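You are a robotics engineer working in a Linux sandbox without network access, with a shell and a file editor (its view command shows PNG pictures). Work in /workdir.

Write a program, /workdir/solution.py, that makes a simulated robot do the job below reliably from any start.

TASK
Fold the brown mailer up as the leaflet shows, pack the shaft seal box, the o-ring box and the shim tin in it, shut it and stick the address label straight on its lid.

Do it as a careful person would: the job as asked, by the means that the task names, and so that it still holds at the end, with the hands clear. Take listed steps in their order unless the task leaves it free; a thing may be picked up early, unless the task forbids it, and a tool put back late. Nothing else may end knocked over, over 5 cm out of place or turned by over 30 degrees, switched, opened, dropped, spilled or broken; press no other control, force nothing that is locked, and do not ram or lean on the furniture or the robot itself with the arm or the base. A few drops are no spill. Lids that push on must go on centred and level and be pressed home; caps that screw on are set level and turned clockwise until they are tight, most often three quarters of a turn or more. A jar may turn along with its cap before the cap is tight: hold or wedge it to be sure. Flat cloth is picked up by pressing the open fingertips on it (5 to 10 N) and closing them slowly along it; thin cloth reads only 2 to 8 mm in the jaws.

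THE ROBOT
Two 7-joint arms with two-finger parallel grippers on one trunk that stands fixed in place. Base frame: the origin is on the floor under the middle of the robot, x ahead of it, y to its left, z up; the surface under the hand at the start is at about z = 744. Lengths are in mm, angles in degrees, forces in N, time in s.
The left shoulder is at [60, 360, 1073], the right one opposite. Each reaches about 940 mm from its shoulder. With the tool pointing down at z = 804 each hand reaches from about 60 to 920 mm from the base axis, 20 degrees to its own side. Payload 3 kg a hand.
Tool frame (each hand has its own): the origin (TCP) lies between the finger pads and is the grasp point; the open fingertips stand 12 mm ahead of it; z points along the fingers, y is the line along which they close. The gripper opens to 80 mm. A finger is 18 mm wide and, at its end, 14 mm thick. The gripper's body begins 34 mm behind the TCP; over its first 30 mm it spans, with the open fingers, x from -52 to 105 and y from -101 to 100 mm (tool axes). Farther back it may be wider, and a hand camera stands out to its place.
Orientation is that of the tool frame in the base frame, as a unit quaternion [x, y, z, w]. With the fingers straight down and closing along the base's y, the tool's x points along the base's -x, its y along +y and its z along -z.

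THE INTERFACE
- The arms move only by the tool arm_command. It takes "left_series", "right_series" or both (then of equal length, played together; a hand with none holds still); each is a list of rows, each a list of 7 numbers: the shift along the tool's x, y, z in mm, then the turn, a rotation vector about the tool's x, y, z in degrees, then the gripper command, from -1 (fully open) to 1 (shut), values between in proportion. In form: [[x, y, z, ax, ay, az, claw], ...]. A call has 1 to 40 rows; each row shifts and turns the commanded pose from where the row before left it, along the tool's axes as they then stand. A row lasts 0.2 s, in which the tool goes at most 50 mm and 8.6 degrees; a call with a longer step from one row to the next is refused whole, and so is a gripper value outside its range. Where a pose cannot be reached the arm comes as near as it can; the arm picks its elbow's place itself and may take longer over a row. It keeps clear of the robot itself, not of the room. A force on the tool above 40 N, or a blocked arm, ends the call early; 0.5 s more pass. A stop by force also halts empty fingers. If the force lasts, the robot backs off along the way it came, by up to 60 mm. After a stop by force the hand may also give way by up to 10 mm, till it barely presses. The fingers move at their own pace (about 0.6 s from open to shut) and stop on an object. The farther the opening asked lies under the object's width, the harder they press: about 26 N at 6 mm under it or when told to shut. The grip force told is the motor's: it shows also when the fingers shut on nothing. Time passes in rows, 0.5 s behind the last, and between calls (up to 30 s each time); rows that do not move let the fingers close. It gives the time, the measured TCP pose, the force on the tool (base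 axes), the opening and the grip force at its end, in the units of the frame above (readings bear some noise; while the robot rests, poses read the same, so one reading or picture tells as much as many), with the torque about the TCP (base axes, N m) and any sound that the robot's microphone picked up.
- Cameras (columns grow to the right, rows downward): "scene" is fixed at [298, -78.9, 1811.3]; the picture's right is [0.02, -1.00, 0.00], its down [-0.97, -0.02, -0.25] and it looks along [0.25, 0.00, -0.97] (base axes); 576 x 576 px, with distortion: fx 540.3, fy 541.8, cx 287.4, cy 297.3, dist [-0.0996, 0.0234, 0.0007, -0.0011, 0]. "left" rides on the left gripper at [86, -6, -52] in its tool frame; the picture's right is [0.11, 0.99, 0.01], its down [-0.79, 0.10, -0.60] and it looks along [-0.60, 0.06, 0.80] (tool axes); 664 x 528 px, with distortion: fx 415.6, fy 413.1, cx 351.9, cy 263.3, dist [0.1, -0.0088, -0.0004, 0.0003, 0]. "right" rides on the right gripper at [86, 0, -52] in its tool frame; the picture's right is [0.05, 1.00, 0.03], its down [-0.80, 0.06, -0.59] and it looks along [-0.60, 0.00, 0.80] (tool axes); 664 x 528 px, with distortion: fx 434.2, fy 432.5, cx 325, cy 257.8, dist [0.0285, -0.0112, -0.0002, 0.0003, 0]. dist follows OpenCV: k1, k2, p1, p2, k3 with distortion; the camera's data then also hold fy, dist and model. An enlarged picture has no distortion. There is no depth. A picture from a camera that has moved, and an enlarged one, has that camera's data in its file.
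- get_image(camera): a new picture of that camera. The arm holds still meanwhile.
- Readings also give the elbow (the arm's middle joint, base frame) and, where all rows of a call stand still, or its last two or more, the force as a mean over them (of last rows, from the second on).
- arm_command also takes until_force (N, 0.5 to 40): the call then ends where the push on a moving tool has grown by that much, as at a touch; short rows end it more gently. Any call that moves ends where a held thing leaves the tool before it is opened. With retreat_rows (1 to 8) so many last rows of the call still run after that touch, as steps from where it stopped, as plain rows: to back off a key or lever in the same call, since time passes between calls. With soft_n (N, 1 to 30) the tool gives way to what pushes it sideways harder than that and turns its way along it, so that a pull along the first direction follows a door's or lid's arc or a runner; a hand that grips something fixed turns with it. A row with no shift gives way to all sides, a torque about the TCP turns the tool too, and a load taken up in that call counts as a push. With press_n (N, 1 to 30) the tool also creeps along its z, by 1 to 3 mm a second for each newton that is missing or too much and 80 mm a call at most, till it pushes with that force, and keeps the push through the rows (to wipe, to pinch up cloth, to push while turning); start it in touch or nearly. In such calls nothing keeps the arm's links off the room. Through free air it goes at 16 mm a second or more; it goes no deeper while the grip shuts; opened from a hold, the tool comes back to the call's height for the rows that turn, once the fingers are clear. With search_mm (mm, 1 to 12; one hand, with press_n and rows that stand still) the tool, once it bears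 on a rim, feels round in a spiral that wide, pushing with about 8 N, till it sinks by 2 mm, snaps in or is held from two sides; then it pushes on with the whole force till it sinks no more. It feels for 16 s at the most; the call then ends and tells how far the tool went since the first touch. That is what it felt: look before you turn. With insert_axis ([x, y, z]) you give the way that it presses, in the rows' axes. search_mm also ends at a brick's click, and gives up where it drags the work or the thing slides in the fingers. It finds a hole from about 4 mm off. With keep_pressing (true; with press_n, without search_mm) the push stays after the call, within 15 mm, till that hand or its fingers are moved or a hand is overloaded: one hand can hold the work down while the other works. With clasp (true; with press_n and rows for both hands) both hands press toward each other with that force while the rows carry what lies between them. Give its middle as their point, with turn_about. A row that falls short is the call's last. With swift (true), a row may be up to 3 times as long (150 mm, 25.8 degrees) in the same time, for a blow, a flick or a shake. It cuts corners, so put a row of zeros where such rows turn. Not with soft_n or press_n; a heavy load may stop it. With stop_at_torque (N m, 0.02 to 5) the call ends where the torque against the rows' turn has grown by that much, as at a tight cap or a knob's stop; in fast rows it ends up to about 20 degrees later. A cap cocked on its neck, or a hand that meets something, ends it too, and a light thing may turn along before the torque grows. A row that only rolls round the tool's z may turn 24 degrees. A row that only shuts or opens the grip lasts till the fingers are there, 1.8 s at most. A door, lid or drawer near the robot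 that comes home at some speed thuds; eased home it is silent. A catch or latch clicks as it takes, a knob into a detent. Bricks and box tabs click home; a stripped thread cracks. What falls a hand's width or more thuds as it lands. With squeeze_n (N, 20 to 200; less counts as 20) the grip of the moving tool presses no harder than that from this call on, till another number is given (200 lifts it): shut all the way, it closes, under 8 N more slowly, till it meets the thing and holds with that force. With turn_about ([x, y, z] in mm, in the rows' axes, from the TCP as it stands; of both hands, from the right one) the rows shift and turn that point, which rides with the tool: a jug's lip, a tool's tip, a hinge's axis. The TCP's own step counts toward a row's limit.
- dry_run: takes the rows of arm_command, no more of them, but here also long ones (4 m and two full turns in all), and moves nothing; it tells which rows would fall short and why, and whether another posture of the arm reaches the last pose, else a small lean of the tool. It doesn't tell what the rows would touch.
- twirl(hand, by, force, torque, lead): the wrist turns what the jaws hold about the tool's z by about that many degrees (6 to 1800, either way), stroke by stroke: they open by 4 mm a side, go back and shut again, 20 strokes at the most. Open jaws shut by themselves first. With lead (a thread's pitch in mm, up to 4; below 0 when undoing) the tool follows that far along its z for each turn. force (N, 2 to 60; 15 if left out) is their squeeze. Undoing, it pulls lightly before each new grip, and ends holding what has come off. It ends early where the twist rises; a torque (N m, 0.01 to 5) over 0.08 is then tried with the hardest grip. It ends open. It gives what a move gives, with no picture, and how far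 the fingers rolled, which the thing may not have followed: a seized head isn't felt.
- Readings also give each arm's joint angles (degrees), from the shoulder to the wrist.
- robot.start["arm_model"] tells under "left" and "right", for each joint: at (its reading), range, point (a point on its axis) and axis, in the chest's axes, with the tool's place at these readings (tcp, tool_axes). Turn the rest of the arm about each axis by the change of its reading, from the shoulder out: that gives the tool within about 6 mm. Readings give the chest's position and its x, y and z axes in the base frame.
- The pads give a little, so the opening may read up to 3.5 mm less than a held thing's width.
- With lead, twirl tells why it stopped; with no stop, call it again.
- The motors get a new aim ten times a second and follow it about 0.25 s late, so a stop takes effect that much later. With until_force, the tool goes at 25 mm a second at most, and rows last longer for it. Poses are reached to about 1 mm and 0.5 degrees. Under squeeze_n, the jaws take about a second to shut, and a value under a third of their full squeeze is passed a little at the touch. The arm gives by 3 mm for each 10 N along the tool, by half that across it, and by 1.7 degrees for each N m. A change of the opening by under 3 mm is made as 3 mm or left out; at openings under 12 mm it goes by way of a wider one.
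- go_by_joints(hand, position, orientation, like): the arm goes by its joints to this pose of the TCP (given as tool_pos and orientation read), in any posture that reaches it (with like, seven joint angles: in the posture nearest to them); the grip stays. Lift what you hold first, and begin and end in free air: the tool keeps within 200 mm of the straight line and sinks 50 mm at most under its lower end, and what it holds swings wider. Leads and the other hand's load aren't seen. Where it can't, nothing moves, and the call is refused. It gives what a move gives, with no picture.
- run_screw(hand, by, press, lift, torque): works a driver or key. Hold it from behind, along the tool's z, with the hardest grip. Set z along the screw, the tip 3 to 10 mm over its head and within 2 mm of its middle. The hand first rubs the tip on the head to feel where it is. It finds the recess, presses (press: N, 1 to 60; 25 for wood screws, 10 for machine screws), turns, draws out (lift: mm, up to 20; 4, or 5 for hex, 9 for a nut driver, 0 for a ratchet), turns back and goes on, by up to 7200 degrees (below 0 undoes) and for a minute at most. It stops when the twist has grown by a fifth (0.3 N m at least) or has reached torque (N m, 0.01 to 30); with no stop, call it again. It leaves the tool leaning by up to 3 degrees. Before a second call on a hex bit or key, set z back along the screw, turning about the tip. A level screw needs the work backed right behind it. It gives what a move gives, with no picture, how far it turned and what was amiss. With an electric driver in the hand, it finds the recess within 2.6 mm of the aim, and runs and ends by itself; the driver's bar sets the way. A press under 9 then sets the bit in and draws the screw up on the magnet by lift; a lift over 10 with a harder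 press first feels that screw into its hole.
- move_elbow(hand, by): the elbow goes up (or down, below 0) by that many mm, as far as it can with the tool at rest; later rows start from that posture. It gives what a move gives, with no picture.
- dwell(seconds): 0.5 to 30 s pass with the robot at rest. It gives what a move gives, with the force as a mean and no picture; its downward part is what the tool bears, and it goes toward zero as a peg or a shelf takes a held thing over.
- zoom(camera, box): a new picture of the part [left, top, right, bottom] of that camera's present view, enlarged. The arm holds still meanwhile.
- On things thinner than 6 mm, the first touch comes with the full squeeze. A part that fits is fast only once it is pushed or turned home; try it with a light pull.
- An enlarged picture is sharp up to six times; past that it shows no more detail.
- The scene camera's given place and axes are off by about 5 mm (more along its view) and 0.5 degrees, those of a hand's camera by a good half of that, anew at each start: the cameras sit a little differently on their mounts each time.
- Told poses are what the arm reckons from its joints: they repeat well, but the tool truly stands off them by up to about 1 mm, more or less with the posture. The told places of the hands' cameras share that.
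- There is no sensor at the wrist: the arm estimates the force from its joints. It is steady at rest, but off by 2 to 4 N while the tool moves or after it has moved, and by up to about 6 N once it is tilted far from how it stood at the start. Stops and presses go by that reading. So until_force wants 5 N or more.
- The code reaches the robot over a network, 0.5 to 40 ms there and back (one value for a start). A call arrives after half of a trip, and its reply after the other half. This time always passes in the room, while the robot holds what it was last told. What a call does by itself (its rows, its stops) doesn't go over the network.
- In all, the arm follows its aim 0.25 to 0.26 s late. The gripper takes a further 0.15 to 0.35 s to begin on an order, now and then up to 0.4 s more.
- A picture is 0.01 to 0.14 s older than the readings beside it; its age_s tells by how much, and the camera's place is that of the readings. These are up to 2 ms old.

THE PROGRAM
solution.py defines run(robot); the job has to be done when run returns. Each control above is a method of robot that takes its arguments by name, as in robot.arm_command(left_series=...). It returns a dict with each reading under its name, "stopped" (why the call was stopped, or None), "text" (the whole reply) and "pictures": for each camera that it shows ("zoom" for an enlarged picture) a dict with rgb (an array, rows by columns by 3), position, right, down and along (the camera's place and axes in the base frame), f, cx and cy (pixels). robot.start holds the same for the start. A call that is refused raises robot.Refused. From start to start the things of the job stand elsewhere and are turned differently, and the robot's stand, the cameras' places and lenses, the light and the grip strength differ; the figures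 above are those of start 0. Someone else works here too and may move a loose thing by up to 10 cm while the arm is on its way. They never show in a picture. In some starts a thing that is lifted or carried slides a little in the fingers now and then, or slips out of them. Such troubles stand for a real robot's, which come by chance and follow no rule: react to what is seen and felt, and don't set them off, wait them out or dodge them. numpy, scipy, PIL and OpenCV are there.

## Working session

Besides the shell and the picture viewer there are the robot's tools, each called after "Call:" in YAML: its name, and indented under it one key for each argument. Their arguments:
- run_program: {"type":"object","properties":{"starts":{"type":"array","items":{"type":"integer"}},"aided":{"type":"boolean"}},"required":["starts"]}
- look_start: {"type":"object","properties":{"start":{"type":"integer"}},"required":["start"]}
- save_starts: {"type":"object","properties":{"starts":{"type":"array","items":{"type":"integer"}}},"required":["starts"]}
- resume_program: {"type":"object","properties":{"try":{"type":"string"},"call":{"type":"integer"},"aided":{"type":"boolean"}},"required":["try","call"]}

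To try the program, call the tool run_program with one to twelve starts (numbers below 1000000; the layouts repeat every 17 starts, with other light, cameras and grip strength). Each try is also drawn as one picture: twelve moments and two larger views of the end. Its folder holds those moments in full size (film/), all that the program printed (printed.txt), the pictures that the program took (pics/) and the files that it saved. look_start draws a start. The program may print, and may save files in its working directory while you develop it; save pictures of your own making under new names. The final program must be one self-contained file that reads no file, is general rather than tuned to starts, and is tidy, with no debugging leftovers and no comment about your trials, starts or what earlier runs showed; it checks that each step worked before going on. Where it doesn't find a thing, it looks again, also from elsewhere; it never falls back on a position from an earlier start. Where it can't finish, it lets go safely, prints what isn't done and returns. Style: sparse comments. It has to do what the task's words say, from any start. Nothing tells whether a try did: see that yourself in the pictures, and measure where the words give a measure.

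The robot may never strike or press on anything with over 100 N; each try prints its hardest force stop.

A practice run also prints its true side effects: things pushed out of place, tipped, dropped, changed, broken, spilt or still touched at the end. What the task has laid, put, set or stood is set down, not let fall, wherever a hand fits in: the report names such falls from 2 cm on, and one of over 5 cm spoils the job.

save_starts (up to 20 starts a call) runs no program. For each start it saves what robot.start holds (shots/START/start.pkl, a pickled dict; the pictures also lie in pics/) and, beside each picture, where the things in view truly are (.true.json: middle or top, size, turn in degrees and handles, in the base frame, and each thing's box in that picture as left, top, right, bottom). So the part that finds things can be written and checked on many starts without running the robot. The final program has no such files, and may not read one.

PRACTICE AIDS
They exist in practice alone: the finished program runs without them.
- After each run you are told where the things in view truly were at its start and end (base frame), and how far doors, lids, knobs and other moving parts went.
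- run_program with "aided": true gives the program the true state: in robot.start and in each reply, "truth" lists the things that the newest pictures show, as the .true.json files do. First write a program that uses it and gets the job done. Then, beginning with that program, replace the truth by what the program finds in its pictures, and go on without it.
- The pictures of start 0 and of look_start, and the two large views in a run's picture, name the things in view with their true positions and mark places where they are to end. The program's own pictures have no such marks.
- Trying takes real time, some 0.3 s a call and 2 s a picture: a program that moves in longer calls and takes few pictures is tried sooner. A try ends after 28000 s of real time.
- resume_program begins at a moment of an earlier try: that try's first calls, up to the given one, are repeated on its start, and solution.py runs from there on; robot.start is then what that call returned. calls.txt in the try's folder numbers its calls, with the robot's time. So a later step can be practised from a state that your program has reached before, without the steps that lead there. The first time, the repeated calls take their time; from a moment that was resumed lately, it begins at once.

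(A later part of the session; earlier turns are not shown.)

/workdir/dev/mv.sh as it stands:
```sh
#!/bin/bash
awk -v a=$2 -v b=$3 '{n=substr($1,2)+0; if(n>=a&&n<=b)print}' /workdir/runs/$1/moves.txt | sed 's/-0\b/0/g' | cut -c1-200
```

```bash
cd /workdir && dev/mv.sh 083_start3 236 260; echo; dev/mv.sh 083_start3 296 370
```

```text
#236  l(-62,-69,37) f(0,-1,-2) g3 j34 R(86,239,178) f(1,-3,2) g80 j24 M(0,0,1)/0 t0 
#237  l(-62,-69,37) f(-1,-1,-1) g3 j34 R(86,265,69) f(1,-1,2) g80 j14 M(0,0,1)/0 t0 
#238  L(-78,-69,82) f(0,-3,-2) g3 j17 r(86,265,68) f(1,-1,2) g80 j14 M(-7,-1,59)/0 t18 F69 rL3 iL3
#239  l(-79,-69,82) f(-2,-2,-3) g3 j17 R(36,240,69) f(1,-2,2) g80 j16 M(-10,1,59)/2 t18 
#240  L(-62,-69,37) f(-2,-1,0) g3 j34 r(36,240,69) f(0,-1,0) g80 j16 M(-1,-1,9)/1 t7 F82 B2 rL1
#241  L(-61,-69,38) f(-2,-2,1) g50 j34 r(36,240,69) f(0,-1,1) g80 j16 M(-1,-1,8)/1 t7 F74
#242  L(-57,-84,95) f(-1,0,-2) g50 j27 r(36,240,69) f(0,0,0) g80 j16 M(-1,-1,8)/1 t7 
#243  L(-75,-32,130) f(-1,0,-1) g80 j34 r(36,240,69) f(0,-1,0) g80 j16 M(-1,-2,8)/1 t7 
#244  L(-57,-17,126) f(-2,-1,-1) g80 j29 r(36,240,69) f(0,-1,1) g80 j16 M(-1,-2,8)/0 t7 
#245  L(-51,-11,126) f(-1,-1,0) g80 j26 r(36,240,69) f(0,-1,1) g80 j16 M(-1,-2,8)/1 t7 
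#246  L(-45,-6,125) f(-4,-2,0) g80 j24 r(36,240,69) f(0,0,1) g80 j16 M(-1,-2,8)/1 t7 
#247  L(-45,-6,28) f(-1,0,0) g80 j14 r(36,240,69) f(0,-1,1) g80 j16 M(-1,-3,8)/0 t7 
#248  L(-45,-5,4) f(-5,-1,19) g80 j11 r(36,239,69) f(0,0,0) g80 j16 M(-1,-3,0)/0 t0 B9 L7
#249  l(-44,-6,4) f(-1,-2,-1) g80 j12 R(55,-23,179) f(0,0,4) g80 j11 M(-6,-19,0)/-8 t0 B91
#250  L(-44,-6,4) f(-2,2,19) g80 j11 R(55,-25,179) f(7,-1,12) g80 j10 M(-6,-19,0)/-8 t0 L9
#251  l(-45,-6,5) f(-3,-2,1) g80 j10 R(45,61,185) f(1,1,-1) g80 j25 M(-8,-22,1)/-8 t0 B68 L4
#252  L(-45,-7,4) f(-4,6,24) g80 j10 R(84,180,211) f(1,-2,0) g80 j28 M(-8,-20,0)/-8 t0 F70 B39 L0
#253  L(-45,-10,72) f(-1,-1,-3) g80 j20 r(84,181,210) f(0,-1,1) g80 j28 M(-8,-21,0)/-8 t0 
#254  L(-45,-11,112) f(-1,1,0) g80 j23 r(84,181,211) f(0,-2,1) g80 j28 M(-8,-21,0)/-8 t0 
#255  l(-45,-10,113) f(-2,-1,-1) g80 j23 R(285,49,311) f(-1,0,0) g80 j32 M(-8,-21,0)/-8 t0 
#256 move_elbow L(-45,-10,112) f(-3,1,-2) g80 j22 r(285,49,311) f(-1,0,1) g80 j32 M(-8,-21,0)/-8 t0 
#257  L(-237,36,271) f(-2,-1,-1) g80 j20 r(285,49,311) f(-1,0,1) g80 j32 M(-8,-21,0)/-8 t0 
#258  L(-285,47,311) f(-3,-1,-2) g80 j21 r(285,49,311) f(0,0,0) g80 j32 M(-8,-21,0)/-8 t0 

#299  l(-56,-62,37) f(-1,1,15) g3 j24 R(217,-106,182) f(0,0,2) g80 j22 M(0,0,0)/0 t0 
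#300  l(-56,-62,37) f(-3,2,15) g3 j24 R(211,-105,156) f(-1,-1,1) g80 j23 M(0,0,0)/0 t0 
#301 move_elbow l(-56,-62,37) f(-2,2,13) g3 j24 R(210,-105,156) f(0,0,1) g80 j27 M(0,0,0)/0 t0 
#302  l(-56,-62,37) f(-1,1,16) g3 j24 R(205,-104,130) f(1,0,1) g80 j29 M(0,0,0)/0 t0 
#303  l(-56,-62,37) f(-1,1,14) g3 j24 R(175,-100,29) f(2,-1,1) g80 j36 M(0,0,0)/0 t0 
#304  l(-56,-62,37) f(0,2,13) g3 j24 R(105,-33,33) f(1,1,2) g80 j45 M(-1,0,0)/0 t0 feR155
#305  l(-56,-62,37) f(-2,2,13) g3 j24 R(206,-25,113) f(1,0,1) g80 j49 M(-1,0,0)/0 t0 feR86
#306  l(-56,-62,37) f(-1,2,13) g3 j24 R(181,63,170) f(0,-1,0) g80 j35 M(-1,0,0)/0 t0 
#307  l(-56,-62,37) f(-1,1,14) g3 j24 R(169,105,174) f(-1,0,3) g80 j28 M(-1,0,0)/0 t0 
#308  l(-56,-62,37) f(-1,1,12) g3 j24 R(161,134,176) f(0,-1,2) g80 j24 M(-1,0,0)/0 t0 
#309 move_elbow l(-56,-62,37) f(-1,2,13) g3 j24 R(161,134,176) f(0,-1,1) g80 j37 M(-1,0,0)/0 t0 
#310  l(-56,-62,37) f(0,2,12) g3 j24 R(157,148,127) f(0,1,2) g80 j31 M(-1,0,0)/0 t0 
#311  l(-56,-62,37) f(-1,2,12) g3 j24 R(127,144,27) f(1,1,1) g80 j24 M(-1,0,0)/0 t0 
#312  l(-56,-63,36) f(-2,1,11) g3 j24 R(159,77,28) f(2,3,3) g79 j21 M(0,0,0)/0 t0 B94 beR34
#313 move_elbow l(-56,-63,36) f(-1,1,12) g3 j24 R(159,77,28) f(3,2,3) g79 j26 M(0,0,0)/0 t0 
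#314  l(-56,-63,36) f(-1,1,13) g3 j24 R(160,64,26) f(1,1,2) g80 j20 M(0,0,0)/0 t0 beR47
#315 move_elbow l(-56,-63,36) f(-1,1,11) g3 j24 R(160,64,26) f(1,1,2) g80 j24 M(0,0,0)/0 t0 
#316  l(-56,-63,36) f(-2,1,12) g3 j24 R(161,50,25) f(1,2,2) g80 j18 M(0,0,0)/0 t0 beR56
#317 move_elbow l(-56,-63,36) f(0,1,12) g3 j24 R(161,50,25) f(1,1,2) g80 j24 M(0,0,0)/0 t0 B92
#318  l(-56,-63,36) f(-2,1,12) g3 j24 R(103,26,22) f(2,1,1) g80 j26 M(0,0,0)/0 t0 B85 beR152
#319  l(-56,-63,36) f(-2,1,11) g3 j24 R(206,26,105) f(1,0,0) g80 j23 M(0,0,0)/0 t0 B81 beR84
#320  l(-56,-63,36) f(-2,1,12) g3 j24 R(43,120,261) f(1,-1,1) g40 j37 M(0,0,0)/0 t0 
#321  l(-56,-62,36) f(-2,2,12) g3 j24 R(42,121,202) f(0,-1,2) g40 j33 M(0,0,0)/0 t0 B83
#322  l(-57,-66,36) f(-6,-7,10) g4 j24 R(45,10,217) f(2,7,3) g39 j38 M(3,-7,8)/-4 t7 F91 B92 L11 T18
#323  l(-56,-62,36) f(-1,-1,10) g3 j24 R(74,77,274) f(1,1,1) g40 j38 M(-1,-1,0)/0 t0 F86 L4 T7
#324  l(-56,-62,36) f(-2,-1,9) g3 j24 R(241,-111,310) f(0,0,1) g80 j30 M(0,0,0)/0 t0 
#328  l(-56,-62,36) f(-2,-1,9) g3 j24 R(207,-12,126) f(0,-1,1) g80 j37 M(0,0,0)/0 t0 
#329  L(-60,-62,51) f(-2,0,-3) g3 j20 r(207,-12,126) f(0,-1,1) g80 j37 M(-2,-1,15)/0 t6 F82 B89 sL2
#330  l(-60,-62,51) f(-1,2,-1) g3 j20 R(178,-10,26) f(2,0,1) g80 j35 M(-2,-1,14)/0 t6 
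#331  L(-56,-62,36) f(-4,1,9) g3 j24 r(178,-10,27) f(2,0,1) g80 j35 M(-1,0,0)/0 t0 F86 sR7 rR4 iR3
#332  l(-56,-62,35) f(-3,1,10) g3 j25 R(35,-13,119) f(3,1,2) g80 j28 M(-1,0,0)/0 t0 feR90 beR90 sR90 rR14 iR12 sL1
#333  l(-56,-62,35) f(-3,1,9) g3 j25 R(143,-13,159) f(1,0,1) g80 j37 M(-1,0,0)/0 t0 B87 feR86 sR48 rR1 iR1
#334  l(-56,-62,35) f(-3,1,8) g3 j25 R(243,-111,310) f(0,0,2) g80 j29 M(-1,0,0)/0 t0 beR84
#338  l(-56,-61,35) f(-3,0,11) g3 j25 R(233,-9,131) f(1,-1,2) g60 j36 M(0,0,0)/0 t0 
#339  L(-56,-60,35) f(-2,1,9) g3 j26 r(233,-10,131) f(2,-1,2) g60 j35 M(0,0,0)/0 t0 F89
#340  l(-56,-60,35) f(-3,1,8) g3 j26 R(137,-10,106) f(1,0,1) g60 j31 M(0,0,0)/0 t0 feR89 beR89 sR88 rR4 iR3
#341  l(-56,-60,35) f(-3,0,9) g3 j26 R(94,-12,33) f(-1,1,4) g60 j34 M(-1,0,0)/0 t0 sR90 rR99 iR48
#342  l(-55,-60,35) f(1,-1,6) g3 j26 R(104,-22,24) f(-6,-1,3) g61 j42 M(1,-1,0)/0 t0 iR64
#343  l(-54,-60,35) f(2,-2,7) g3 j26 R(96,-22,23) f(-4,0,2) g45 j42 M(2,0,0)/-1 t0 rR97
#344  l(-54,-60,35) f(3,-2,7) g3 j26 R(88,-22,23) f(-3,0,2) g29 j43 M(2,0,0)/-1 t0 
#345  l(-53,-59,35) f(3,-1,8) g3 j26 R(87,-22,24) f(-2,2,3) g19 j42 M(2,0,1)/-1 t0 rR86 iR80
#346  l(-53,-59,35) f(4,-1,7) g3 j26 R(87,-22,24) f(1,-5,23) g19 j43 M(2,0,0)/0 t0 rR82 iR84
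#347  l(-54,-60,35) f(3,-1,7) g3 j26 R(88,-22,24) f(-3,1,1) g19 j42 M(2,0,0)/-1 t0 
#348  l(-54,-59,35) f(3,-1,7) g3 j26 R(88,-21,25) f(1,0,4) g15 j42 M(1,0,0)/0 t0 rR75 iR96
#349  l(-54,-59,35) f(1,-1,8) g3 j26 R(88,-21,24) f(4,-6,30) g15 j42 M(1,0,0)/0 t0 iR97
#350  l(-54,-59,35) f(1,-1,8) g3 j26 R(88,-22,24) f(0,1,1) g17 j42 M(1,0,0)/0 t0 rR77 iR93
#351  l(-54,-60,35) f(0,-1,8) g3 j26 R(88,-21,24) f(2,2,1) g14 j42 M(1,0,0)/0 t0 rR72 iR100
#352  l(-54,-60,35) f(0,-1,8) g3 j26 R(88,-21,21) f(5,-3,26) g14 j43 M(1,0,0)/0 t0 
#353  l(-54,-59,35) f(-1,-1,7) g3 j26 R(88,-21,24) f(-1,0,1) g16 j43 M(1,0,0)/0 t0 rR76 iR95
#354  l(-55,-60,35) f(-1,-1,7) g3 j26 R(88,-21,24) f(4,1,2) g13 j43 M(1,0,0)/0 t0 rR70 iR104
#355  l(-55,-60,35) f(-2,-1,8) g3 j26 R(89,-20,21) f(6,-2,28) g12 j42 M(0,1,0)/0 t0 iR106
#356  l(-55,-60,35) f(-2,-2,8) g3 j26 R(88,-22,24) f(-1,1,0) g16 j43 M(0,1,0)/0 t0 rR75 iR97
#357  l(-55,-60,35) f(-1,-1,7) g3 j26 R(89,-22,24) f(0,2,1) g13 j43 M(0,1,0)/0 t0 rR71 iR104
#358  l(-55,-60,35) f(-1,-1,7) g3 j26 R(89,-20,21) f(5,-5,27) g13 j43 M(0,1,0)/0 t0 
#359  l(-55,-60,35) f(-1,-1,7) g3 j26 R(89,-20,24) f(0,1,1) g16 j43 M(0,1,0)/0 t0 
#360  l(-55,-60,35) f(-2,-1,7) g3 j26 R(89,-20,24) f(3,2,1) g11 j43 M(0,1,0)/0 t0 rR69 iR108
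#361  l(-55,-60,35) f(-2,0,7) g3 j26 R(89,-20,21) f(7,-5,28) g11 j42 M(0,1,0)/0 t0 
#362  l(-55,-60,35) f(-2,-1,7) g3 j26 R(88,-21,24) f(-2,0,1) g16 j42 M(0,1,0)/0 t0 rR72 iR100
#363  l(-55,-60,35) f(-2,0,7) g3 j26 R(88,-21,24) f(-1,1,2) g40 j42 M(0,1,0)/0 t0 sR88 iR85
#364  l(-55,-60,35) f(-2,-1,6) g3 j26 R(90,-21,121) f(1,1,1) g40 j44 M(0,1,0)/0 t0 feR86 beR84 sR52 rR54 iR62
#365  L(-55,-60,35) f(-3,0,-1) g23 j26 r(90,-21,120) f(1,1,1) g40 j44 M(0,1,0)/0 t0 F79
#366  L(-142,37,310) f(0,0,0) g80 j15 r(90,-21,120) f(1,0,2) g40 j44 M(0,1,0)/0 t0 F76
#367  L(-170,70,310) f(-1,0,-1) g80 j17 r(90,-22,121) f(1,0,2) g40 j44 M(0,1,0)/0 t0 
#368 move_elbow L(-170,70,310) f(-1,-1,0) g80 j15 r(90,-21,121) f(0,0,2) g40 j44 M(0,1,0)/0 t0 
#369  L(-198,103,310) f(0,0,-1) g80 j20 r(90,-21,120) f(0,0,1) g40 j44 M(0,1,0)/0 t0 
#370  L(-255,169,311) f(-1,0,0) g80 j20 r(90,-21,120) f(0,0,1) g40 j44 M(0,1,0)/0 t0 
```

```bash
cd /workdir && cat src/d_scripts.py
```

```text
# ---------------------------------------------------------------- manoeuvres
# A script lists the moves of two hands in the mailer's frame, with the worker on the right and the
# holder on the left. For the other side it is mirrored.

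WORKER, HOLDER = range(2)
LOOK = (None, None, {})


def work(way=None, **how):
    return WORKER, way, how


def hold(way=None, **how):
    return HOLDER, way, how


def wall_axes(end, angle):
    """Of the front (-1) or back (1) wall: its foot, the way up it, and its inner normal."""
    c, s = cs(angle)
    return 59.0 * end * Y, np.array([0, end * c, s]), np.array([0, -end * s, c])


def lid_frame(lid, wall=88):
    return pose(59 * Y, rot(X, wall)) @ pose(63 * Y, rot(X, lid))


def tuck_frame(lid, tuck, wall=88):
    return lid_frame(lid, wall) @ pose(114.4 * Y, rot(X, tuck))


def front_grip(angle, x=-60, lean=20):
    foot, rise, _ = wall_axes(-1, angle)
    return pose(foot + x * X + 49 * rise, aimed(-rise, np.sign(x) * X) @ rot(Y, -lean))


SIDE_GRIP = hand((-89.7, -33, 40), lean=(0, -20))
UPRIGHT_GRIP = hand((-89.7, -20, 40), (0, 1))


def press_down(T):
    return [hold([up(T, 60), up(T, 8)]), hold(up(T, -6), mm=3)]


def leave(grip):
    return [hold(grip), hold(gap=40, rest=3), hold(back(grip, 55), mm=20, free=True)]


def front_script(over):
    """Scoops the front wall up where it overhangs the table, pinches it and creases it."""
    def scoop(y, z, lean=26):
        return hand((55, y, z), (1, 0), (0, -lean), (0, 40, 12))

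    def lift(angle):
        c, s = np.multiply(cs(angle), np.interp(angle, [20, 45], [56, 49]))
        return scoop(-59 - c, s, np.interp(angle, [40, 80], [26, 10]))

    def pinch(angle, gap=0):
        return front_grip(angle, 55, np.interp(angle, [68, 90], [10, 0])) @ pose(-max(0, gap / 2 - 1.5) * Y)

    press = hand((-15, 80, 1.5), (-1, 0), (-18, -0.5), (9, 54, 12))
    rest = 0.6 * over
    return [hold(up(press, 90), gap=80, far=True), work(scoop(-140, 80), gap=80, far=True), LOOK,
            *press_down(press),
            work([scoop(-138, 60), scoop(-138, -10), scoop(-121, -10)], mm=15),
            work([scoop(-116, -9), lift(20)], mm=5), work(arc(lift, 20, 72)),
            *[work(pinch(68, gap), gap=gap) for gap in (80, 60, 40, 20)], work(pinch(68), gap=0, rest=4),
            hold([up(press, 110), hand((-230, 80, 150), (-1, 0))]),
            work(arc(pinch, 68, over), rest=32), work(arc(pinch, over, rest)), work(gap=44, rest=4),
            work(back(pinch(rest), 70), mm=15)]


def tipped(grip, foot, height):
    """The grip turned about the line x = foot until the mailer's right end is that high."""
    return hinge(foot * X, Y, -np.degrees(height / (226 - foot))) @ grip


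def back_lift_script(front):
    """Tips the blank up by its front wall, gets a finger under the lid and lifts it."""
    def lift(angle, clear=0):
        c, s = cs(np.interp(angle, [30, 80], [58, 35]))
        R = aimed((-s, 0, -c), -Y) @ rot(Z, -np.interp(angle, [0, 20, 90, 100], [0, 25, 90, 100]))
        point = 59 * Y + rot(X, angle) @ [np.interp(angle, [20, 70], [68, 56]) + clear, 196, -1.5]
        return pose(point - R @ [0, -40, -2], R)

    press, grip = hand((-45, -18, 1.5), lean=(0, -12), at=(9, 0, 12)), front_grip(front, lean=-5)
    return [work(up(lift(13, 50), 110), gap=80, far=True), work(shift(lift(13, 50), y=25)),
            hold(tipped(grip, -226, 130), deg=4), work([lift(13, 35), lift(13)], mm=20), hold(up(grip, 1), deg=3),
            hold(gap=50, rest=4), hold(back(grip, 60), mm=15, free=True),
            hold([up(hand((-80, -40, 0), (-1, -1)), 130), up(press, 120)], gap=80),
            hold(up(press, 25)), hold(up(press, -7), mm=4),
            work(arc(lift, 13, 104, 6), rest=10),
            work(arc(lift, 104, 40, 6) + [lift(40, 40), up(lift(40, 50), 70)]), hold(up(press, 110))]


def back_over_script(angle, over):
    """Lays the back wall over the floor and presses its crease."""
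    def point(angle, reach, off=0):
        return 59 * Y + rot(X, angle) @ [45, reach, -off]

    def push(angle, reach=218):
        return hand(point(angle, reach), (1, 0), (10, np.interp(angle, [90, 148], [0, 32])), (0, -40, 12))

    def root(angle, reach=56, off=1.5, lean=25):
        return hand(point(angle, reach, off), (1, 0), (5, lean), (0, 14, 12))

    def ease(angle):
        return root(angle, 215, lean=np.interp(angle, [80, 125], [10, 32]))

    press, low = hand((-190, 0, 1.5), (-1, 0)), angle - 8
    return [hold(up(press, 100), gap=80, far=True), work(up(push(low + 2, 245), 70), gap=80, far=True), LOOK,
            *press_down(press), work([push(low + 2, 245), push(low - 1, 232), push(low)]),
            work(arc(push, low, 148, 5)), work(root(143, 140, lean=32), mm=15), work(gap=0),
            work([root(133, 64, 3, 30), root(133)], mm=15), work(arc(root, 133, over, 2), rest=40),
            work(arc(root, over, 133, 5) + [root(133, 64, 3, 30), root(130, 140, lean=32), ease(125)], mm=15),
            work(arc(ease, 125, 80) + [up(ease(80), 50)]), hold(up(press, 100))]


def lid_forward_script(lid):
    """Pushes the lid forward, which stands the back wall upright again."""
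    def push(angle):
        return hand(59 * Y + rot(X, angle) @ [45, 218, -1.5], (1, 0), (14, 0), (0, -20, 12))

    low = 68 + 0.7 * min(lid, 0)
    return [work(up(push(low), 60), gap=40, far=True), work(push(low)), work(arc(push, low, 98, 4), rest=16),
            work(arc(push, 98, 80, 4) + [shift(push(80), 30, 0, 60)])]


def lid_back_script(lid):
    def push(angle):
        return hand(apply(lid_frame(angle), (55, 145, 1.5)), lean=(5, 0), at=(-9, 0, 12))

    return [work(up(push(lid + 13), 55), gap=20, far=True), work(push(lid + 13)),
            work(arc(push, lid + 13, -35), rest=8), work(arc(push, -35, 5) + [hand((200, -20, 210))])]


def ear_script(end, wall):
    foot, rise, inward = wall_axes(end, wall)

    def push(angle, off=0):
        c, s = cs(angle)
        if end < 0:
            R = hand((0, 0, 0), lean=(5, -np.interp(angle, [0, 90], [90 - wall, 0])))[:3, :3]
        else:
            camera = np.array(cs(-np.interp(angle, [0, 75, 150], [0, 90, 100])))
            lean = np.interp(angle, [0, 50, 100, 150], [25, 20, 24, 28]) * camera
            R = hand((0, 0, 0), camera, lean + [np.interp(angle, [0, 40, 90, 150], [0, 8, 10, 13]), 0])[:3, :3]
        behind = s * X - c * inward
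        clear = 1.5 + off + np.abs(behind @ R) @ [9, 7, 0]
        return pose(foot + 89.7 * X + 40 * (c * X + s * inward) + (33 - 3 * end) * rise + clear * behind - R @ [0, 47, 12], R)

    return [work(shift(push(0, 32), 30, 0, 100), gap=80, far=True), work([shift(push(0, 32), 20), push(0, 28)]),
            work(arc(push, 0, 153, 10), mm=12, rest=12),
            work(arc(push, 150, 75, 12) + [shift(push(75), 20), shift(push(75), 50, 0, 80)])]


def side_script(front, foot):
    """Tips the mailer about x = foot, gets a finger under the side flap and raises it."""
    def scoop(x, z, lean=25):
        return hand((x, -10, z), lean=(lean, -np.interp(z, [10, 80], [0, 12])), at=(0, -40, 12))

    def lift(angle):
        c, s = np.multiply(cs(angle), np.interp(angle, [8, 45, 90], [121, 114, 110]))
        return scoop(93 + c, s, np.interp(angle, [20, 90], [25, 15]))

    grip = front_grip(front)
    return [work(scoop(245, 110), gap=80, far=True), hold(tipped(grip, foot, 38)),
            work([scoop(245, 10), scoop(216, 10)], mm=25), hold(up(grip, -4), mm=6, rest=1),
            work(arc(lift, 5, 100), rest=16), work(arc(lift, 100, 40) + [up(lift(40), 70)])]


def roll_script(side):
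    """Stands the side up and rolls its liner in over the ears."""
    def touch(point, normal, lean):
        R = hand((0, 0, 0), lean=(lean, -16))[:3, :3]
        return pose(point + normal * (1.5 + 7 * abs(normal @ R[:, 1])) - R @ [0, 37, 12], R)

    def stand(angle):
        c, s = cs(angle)
        return touch(np.array([93 + 112 * c, -10, 112 * s]), np.array([s, 0, -c]), 10)

    def roll(angle):
        (c, s), (ch, sh) = cs(angle), cs(angle / 2)
        reach = np.interp(angle, [0, 90, 180], [42, 44, 40])
        return touch(np.array([93 - 6.6 * sh - reach * s, -10, 63.2 + 6.6 * ch + reach * c]), np.array([c, 0, s]),
                     np.interp(angle, [30, 130], [10, 0]))

    low = side - 8
    return [work(shift(stand(low), 15, 0, 70), gap=60, far=True), hold(up(front_grip(90), -4)),
            work([shift(stand(low), 15)] + arc(stand, low, 90), rest=1), work(arc(roll, 0, 150, 10), rest=1),
            work([astride(60, x=68), astride(60, x=78)], mm=5, deg=5),
            work(astride(44, x=78), gap=44), work(astride(28, x=78), gap=28)]


def astride(gap, z=23.5, x=84.9):
    return hand((x + gap / 2, -20, z), lean=(0, -4))


def reroll_script(side):
    """The same for a side that has been rolled before and has sprung open."""
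    def stand(angle, lean=30, gap=80):
        c, s = cs(angle)
        return hand((93 + 50 * c + 3 * s, -20, 50 * s - 3 * c), lean=(lean, -4), at=(0, -gap / 2, 12))

    low = side - 8
    return [work(shift(stand(low), 10, 0, 90), gap=80, far=True), hold(up(front_grip(90), -4)),
            work([shift(stand(low), 10)] + arc(stand, low, 90), mm=20),
            *[work(stand(90, lean, gap), gap=gap) for lean, gap in ((24, 65), (18, 50), (10, 36))],
            work([stand(90, 0, 36), astride(36, x=60)], mm=8), work(astride(24, x=73), gap=24)]


def lock_script(gap, z):
    """Holds the liner upright in loose jaws and pushes its tabs into their slots."""
    return [work(astride(10), gap=gap, rest=4), work(astride(10, z), mm=2, rest=3), work(astride(10), gap=16, rest=2)]


def tuck_script(lid, tuck, over):
    """Pinches the tuck flap and creases it while the lid swings back."""
    def pinch(angle):
        bend = np.interp(angle, [-115, -70, max(lid, -69)], [over, 92, tuck])
        T = tuck_frame(angle, bend, np.interp(angle, [lid - 20, lid], [86, 88]))
        return pose(apply(T, (42, 49, 0)), aimed(-T[:3, 1], X))

    start = max(lid, -69)
    return [work(back(pinch(start), 50), gap=44, far=True), work(pinch(start), mm=20), work(gap=0, rest=3),
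            work(arc(pinch, start, -107)), work(pinch(-115), mm=4, rest=35), work(arc(pinch, -115, -65)),
            work(gap=50, rest=3), work(back(pinch(-65), 60), mm=20)]


def wing_script(lid, over):
    def push(angle):
        c, s = cs(angle)
        R = hand((0, 0, 0), lean=(np.interp(angle, [70, 160], [40, 15]), -14))[:3, :3]
        flank = np.interp(angle, [50, 80], [1, 0])
        reach = 41 + 12 * flank
        T = lid_frame(lid + np.interp(angle, [0, 20, 90, 160], [0, 5, 0, -8]))
        point = apply(T, (82.3 + reach * c + 1.5 * s, 62, reach * s - 1.5 * c))
        return pose(point + R @ (14 * flank * unit((0, -12, 42)) - [0, 14, 12]), R)

    return [work(shift(push(0), 40, 0, 110), gap=0, far=True), work(shift(push(0), 18)), work(push(0), mm=8),
            work(arc(push, 0, over, 10), rest=34),
            work(arc(push, over, 80, 12) + [shift(push(80), 25), shift(push(80), 60, 0, 60)])]


def on_lid(lid, along, lean, gap=80, x=25, wall=91, off=0):
    return hand(apply(lid_frame(lid, wall), (x, along, -1.5 - off)), (1, 0), (0, lean), (0, -gap / 2, 12))


def shut_script(lid):
    """Swings the lid over with a finger on it and a finger on the tuck flap, which so clears the front wall."""
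    def push(angle):
        return on_lid(angle, 106, np.interp(angle, [-70, -25, 10], [30, 10, -10]), x=40, wall=88,
                      off=np.interp(angle, [-70, 0], [4, 0]))

    def span(angle, tuck):
        across = apply(tuck_frame(angle, tuck, 91), (0, 31, -1.5)) - apply(lid_frame(angle, 91), (0, 80, -1.5))
        return np.degrees(np.arctan2(across[2], -across[1])), np.linalg.norm(across)

    def swing(start, end, tuck):
        return work(arc(lambda angle: on_lid(angle, 80, *span(angle, tuck)), start, end, 3),
                    gap=span(0, tuck)[1], mm=6, rest=1)

    lean, gap = np.add(span(68, 115), (10, 15))

    def press(angle):
        return on_lid(angle, 80, np.interp(angle, [68, 74, 90], [lean, 0, 3]), gap)

    low = min(lid, 0) - 2
    return [work(shift(push(low), 0, 20, 110), gap=80, far=True), work(shift(push(low), 0, 20, -2)),
            work(push(low), mm=8), work(arc(push, low, 6, 5), rest=2),
            work([on_lid(0, 100, 10), on_lid(0, 80, span(0, 78)[0])]),
            *[swing(0, 0, tuck) for tuck in (78, 95, 112, 130)],
            hold(SIDE_GRIP), hold(gap=30, rest=2),
            hold([back(SIDE_GRIP, 45), hand((-220, -90, 130), lean=(0, -10))], free=True),
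            swing(0, 50, 130), swing(50, 50, 115), swing(50, 68, 115), work(press(68), gap=gap, mm=4, rest=1),
            work(arc(press, 68, 93, 2), rest=30), work(up(press(93), 40), mm=8), work(up(press(93), 110))]


LABEL_X = 20


def label_hand(x, y, z, swivel):
    """Fingers leaning over from the front, the jaws closing across the label's faces."""
    T = hand((x, y, z), (1, 0), (0, -52))
    return T @ hinge(12 * Z, Y, -swivel)


def label_lay(x, swivel, free):
    """The hand's pose while so much of the label is still in the air."""
    return label_hand(x, -33 + 0.29 * free, 64.5 + 0.71 * free, swivel)


def label_script(x, swivel):
    """Lands the label's far end on the lid, pins it there, lets go and presses it down along its length."""
    high, landed, low = (label_lay(x, swivel, free) for free in (71, 68, 21))
    pin = hand((x - 4, 24, 63.5), (-1, 1), (-30, 25), (9, 0, 12))
    loose = low @ pose(-5 * Y)
    script = [work(up(high, 30), gap=0, far=True), hold(back(pin, 150), gap=0, far=True), LOOK,
              work([up(high, 30), up(high, 6)], mm=20), work([landed, low], mm=4, rest=1),
              hold([back(pin, 150), up(pin, 12)], mm=25), hold(up(pin, -4), mm=4, rest=2),
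              work(loose, gap=12, rest=4), work(shift(loose, 0, -30), mm=3),
              work([shift(loose, 0, -60), hand((170, -100, 170), (1, 0), (0, -20))])]
    for y in (10, -5, -20, -34):
        dab = hand((x, y, 63.5), (-1, 1), (-10, 10), (9, 0, 12))
        script += [hold([up(pin, 10), up(dab, 10)], mm=15), hold(up(dab, -4), mm=4, rest=2)]
        pin = dab
    return script + [hold(up(pin, 70))]


def mirrored(way, side):
    return np.diag([side, 1, 1, 1.0]) @ np.reshape(way, (-1, 4, 4)) @ np.diag([1, side, 1, 1.0])


def key_moments(script, side):
    """A few distinct moments of a script, each with the hands' poses and openings."""
    names = HANDS[::-side]
    poses, gaps, moments = {}, dict.fromkeys(HANDS, 0), []

    def alike(a, b):
        return a.keys() == b.keys() and all(
            np.linalg.norm(np.concatenate(step(a[h], b[h])) * [1, 1, 1, 3, 3, 3]) < 60 for h in a)

    for role, way, how in script:
        if role is not None:
            gaps[names[role]] = how.get("gap", gaps[names[role]])
        if way is not None:
            way = mirrored(way, side)
            for poses[names[role]] in [way[0], way[-1], *way]:
                if not any(alike(poses, other) for other, _ in moments):
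                    moments.append((dict(poses), dict(gaps)))
    return moments


def cage_tip(corner, camera, play):
    """A shut fingertip on the table in an inner corner of the flat blank."""
    x, y = corner
    normals, offsets = ([(x, 0), (0.34 * x, 0.94)], (77, 243.9)) if y == 2 else ([(x, 0), (0, y)], (143.7, 60.3))
    bulk = np.abs(normals @ hand(Z, camera)[:2, :2]) @ (9, 14)
    return hand(np.r_[np.linalg.solve(normals, bulk + offsets + play), -1.5], camera)


CAGES = [pair[::order] for x in (1, -1) for pair in (((x, -1), (-x, 1)), ((x, -1), (-x, 2))) for order in (1, -1)]
```

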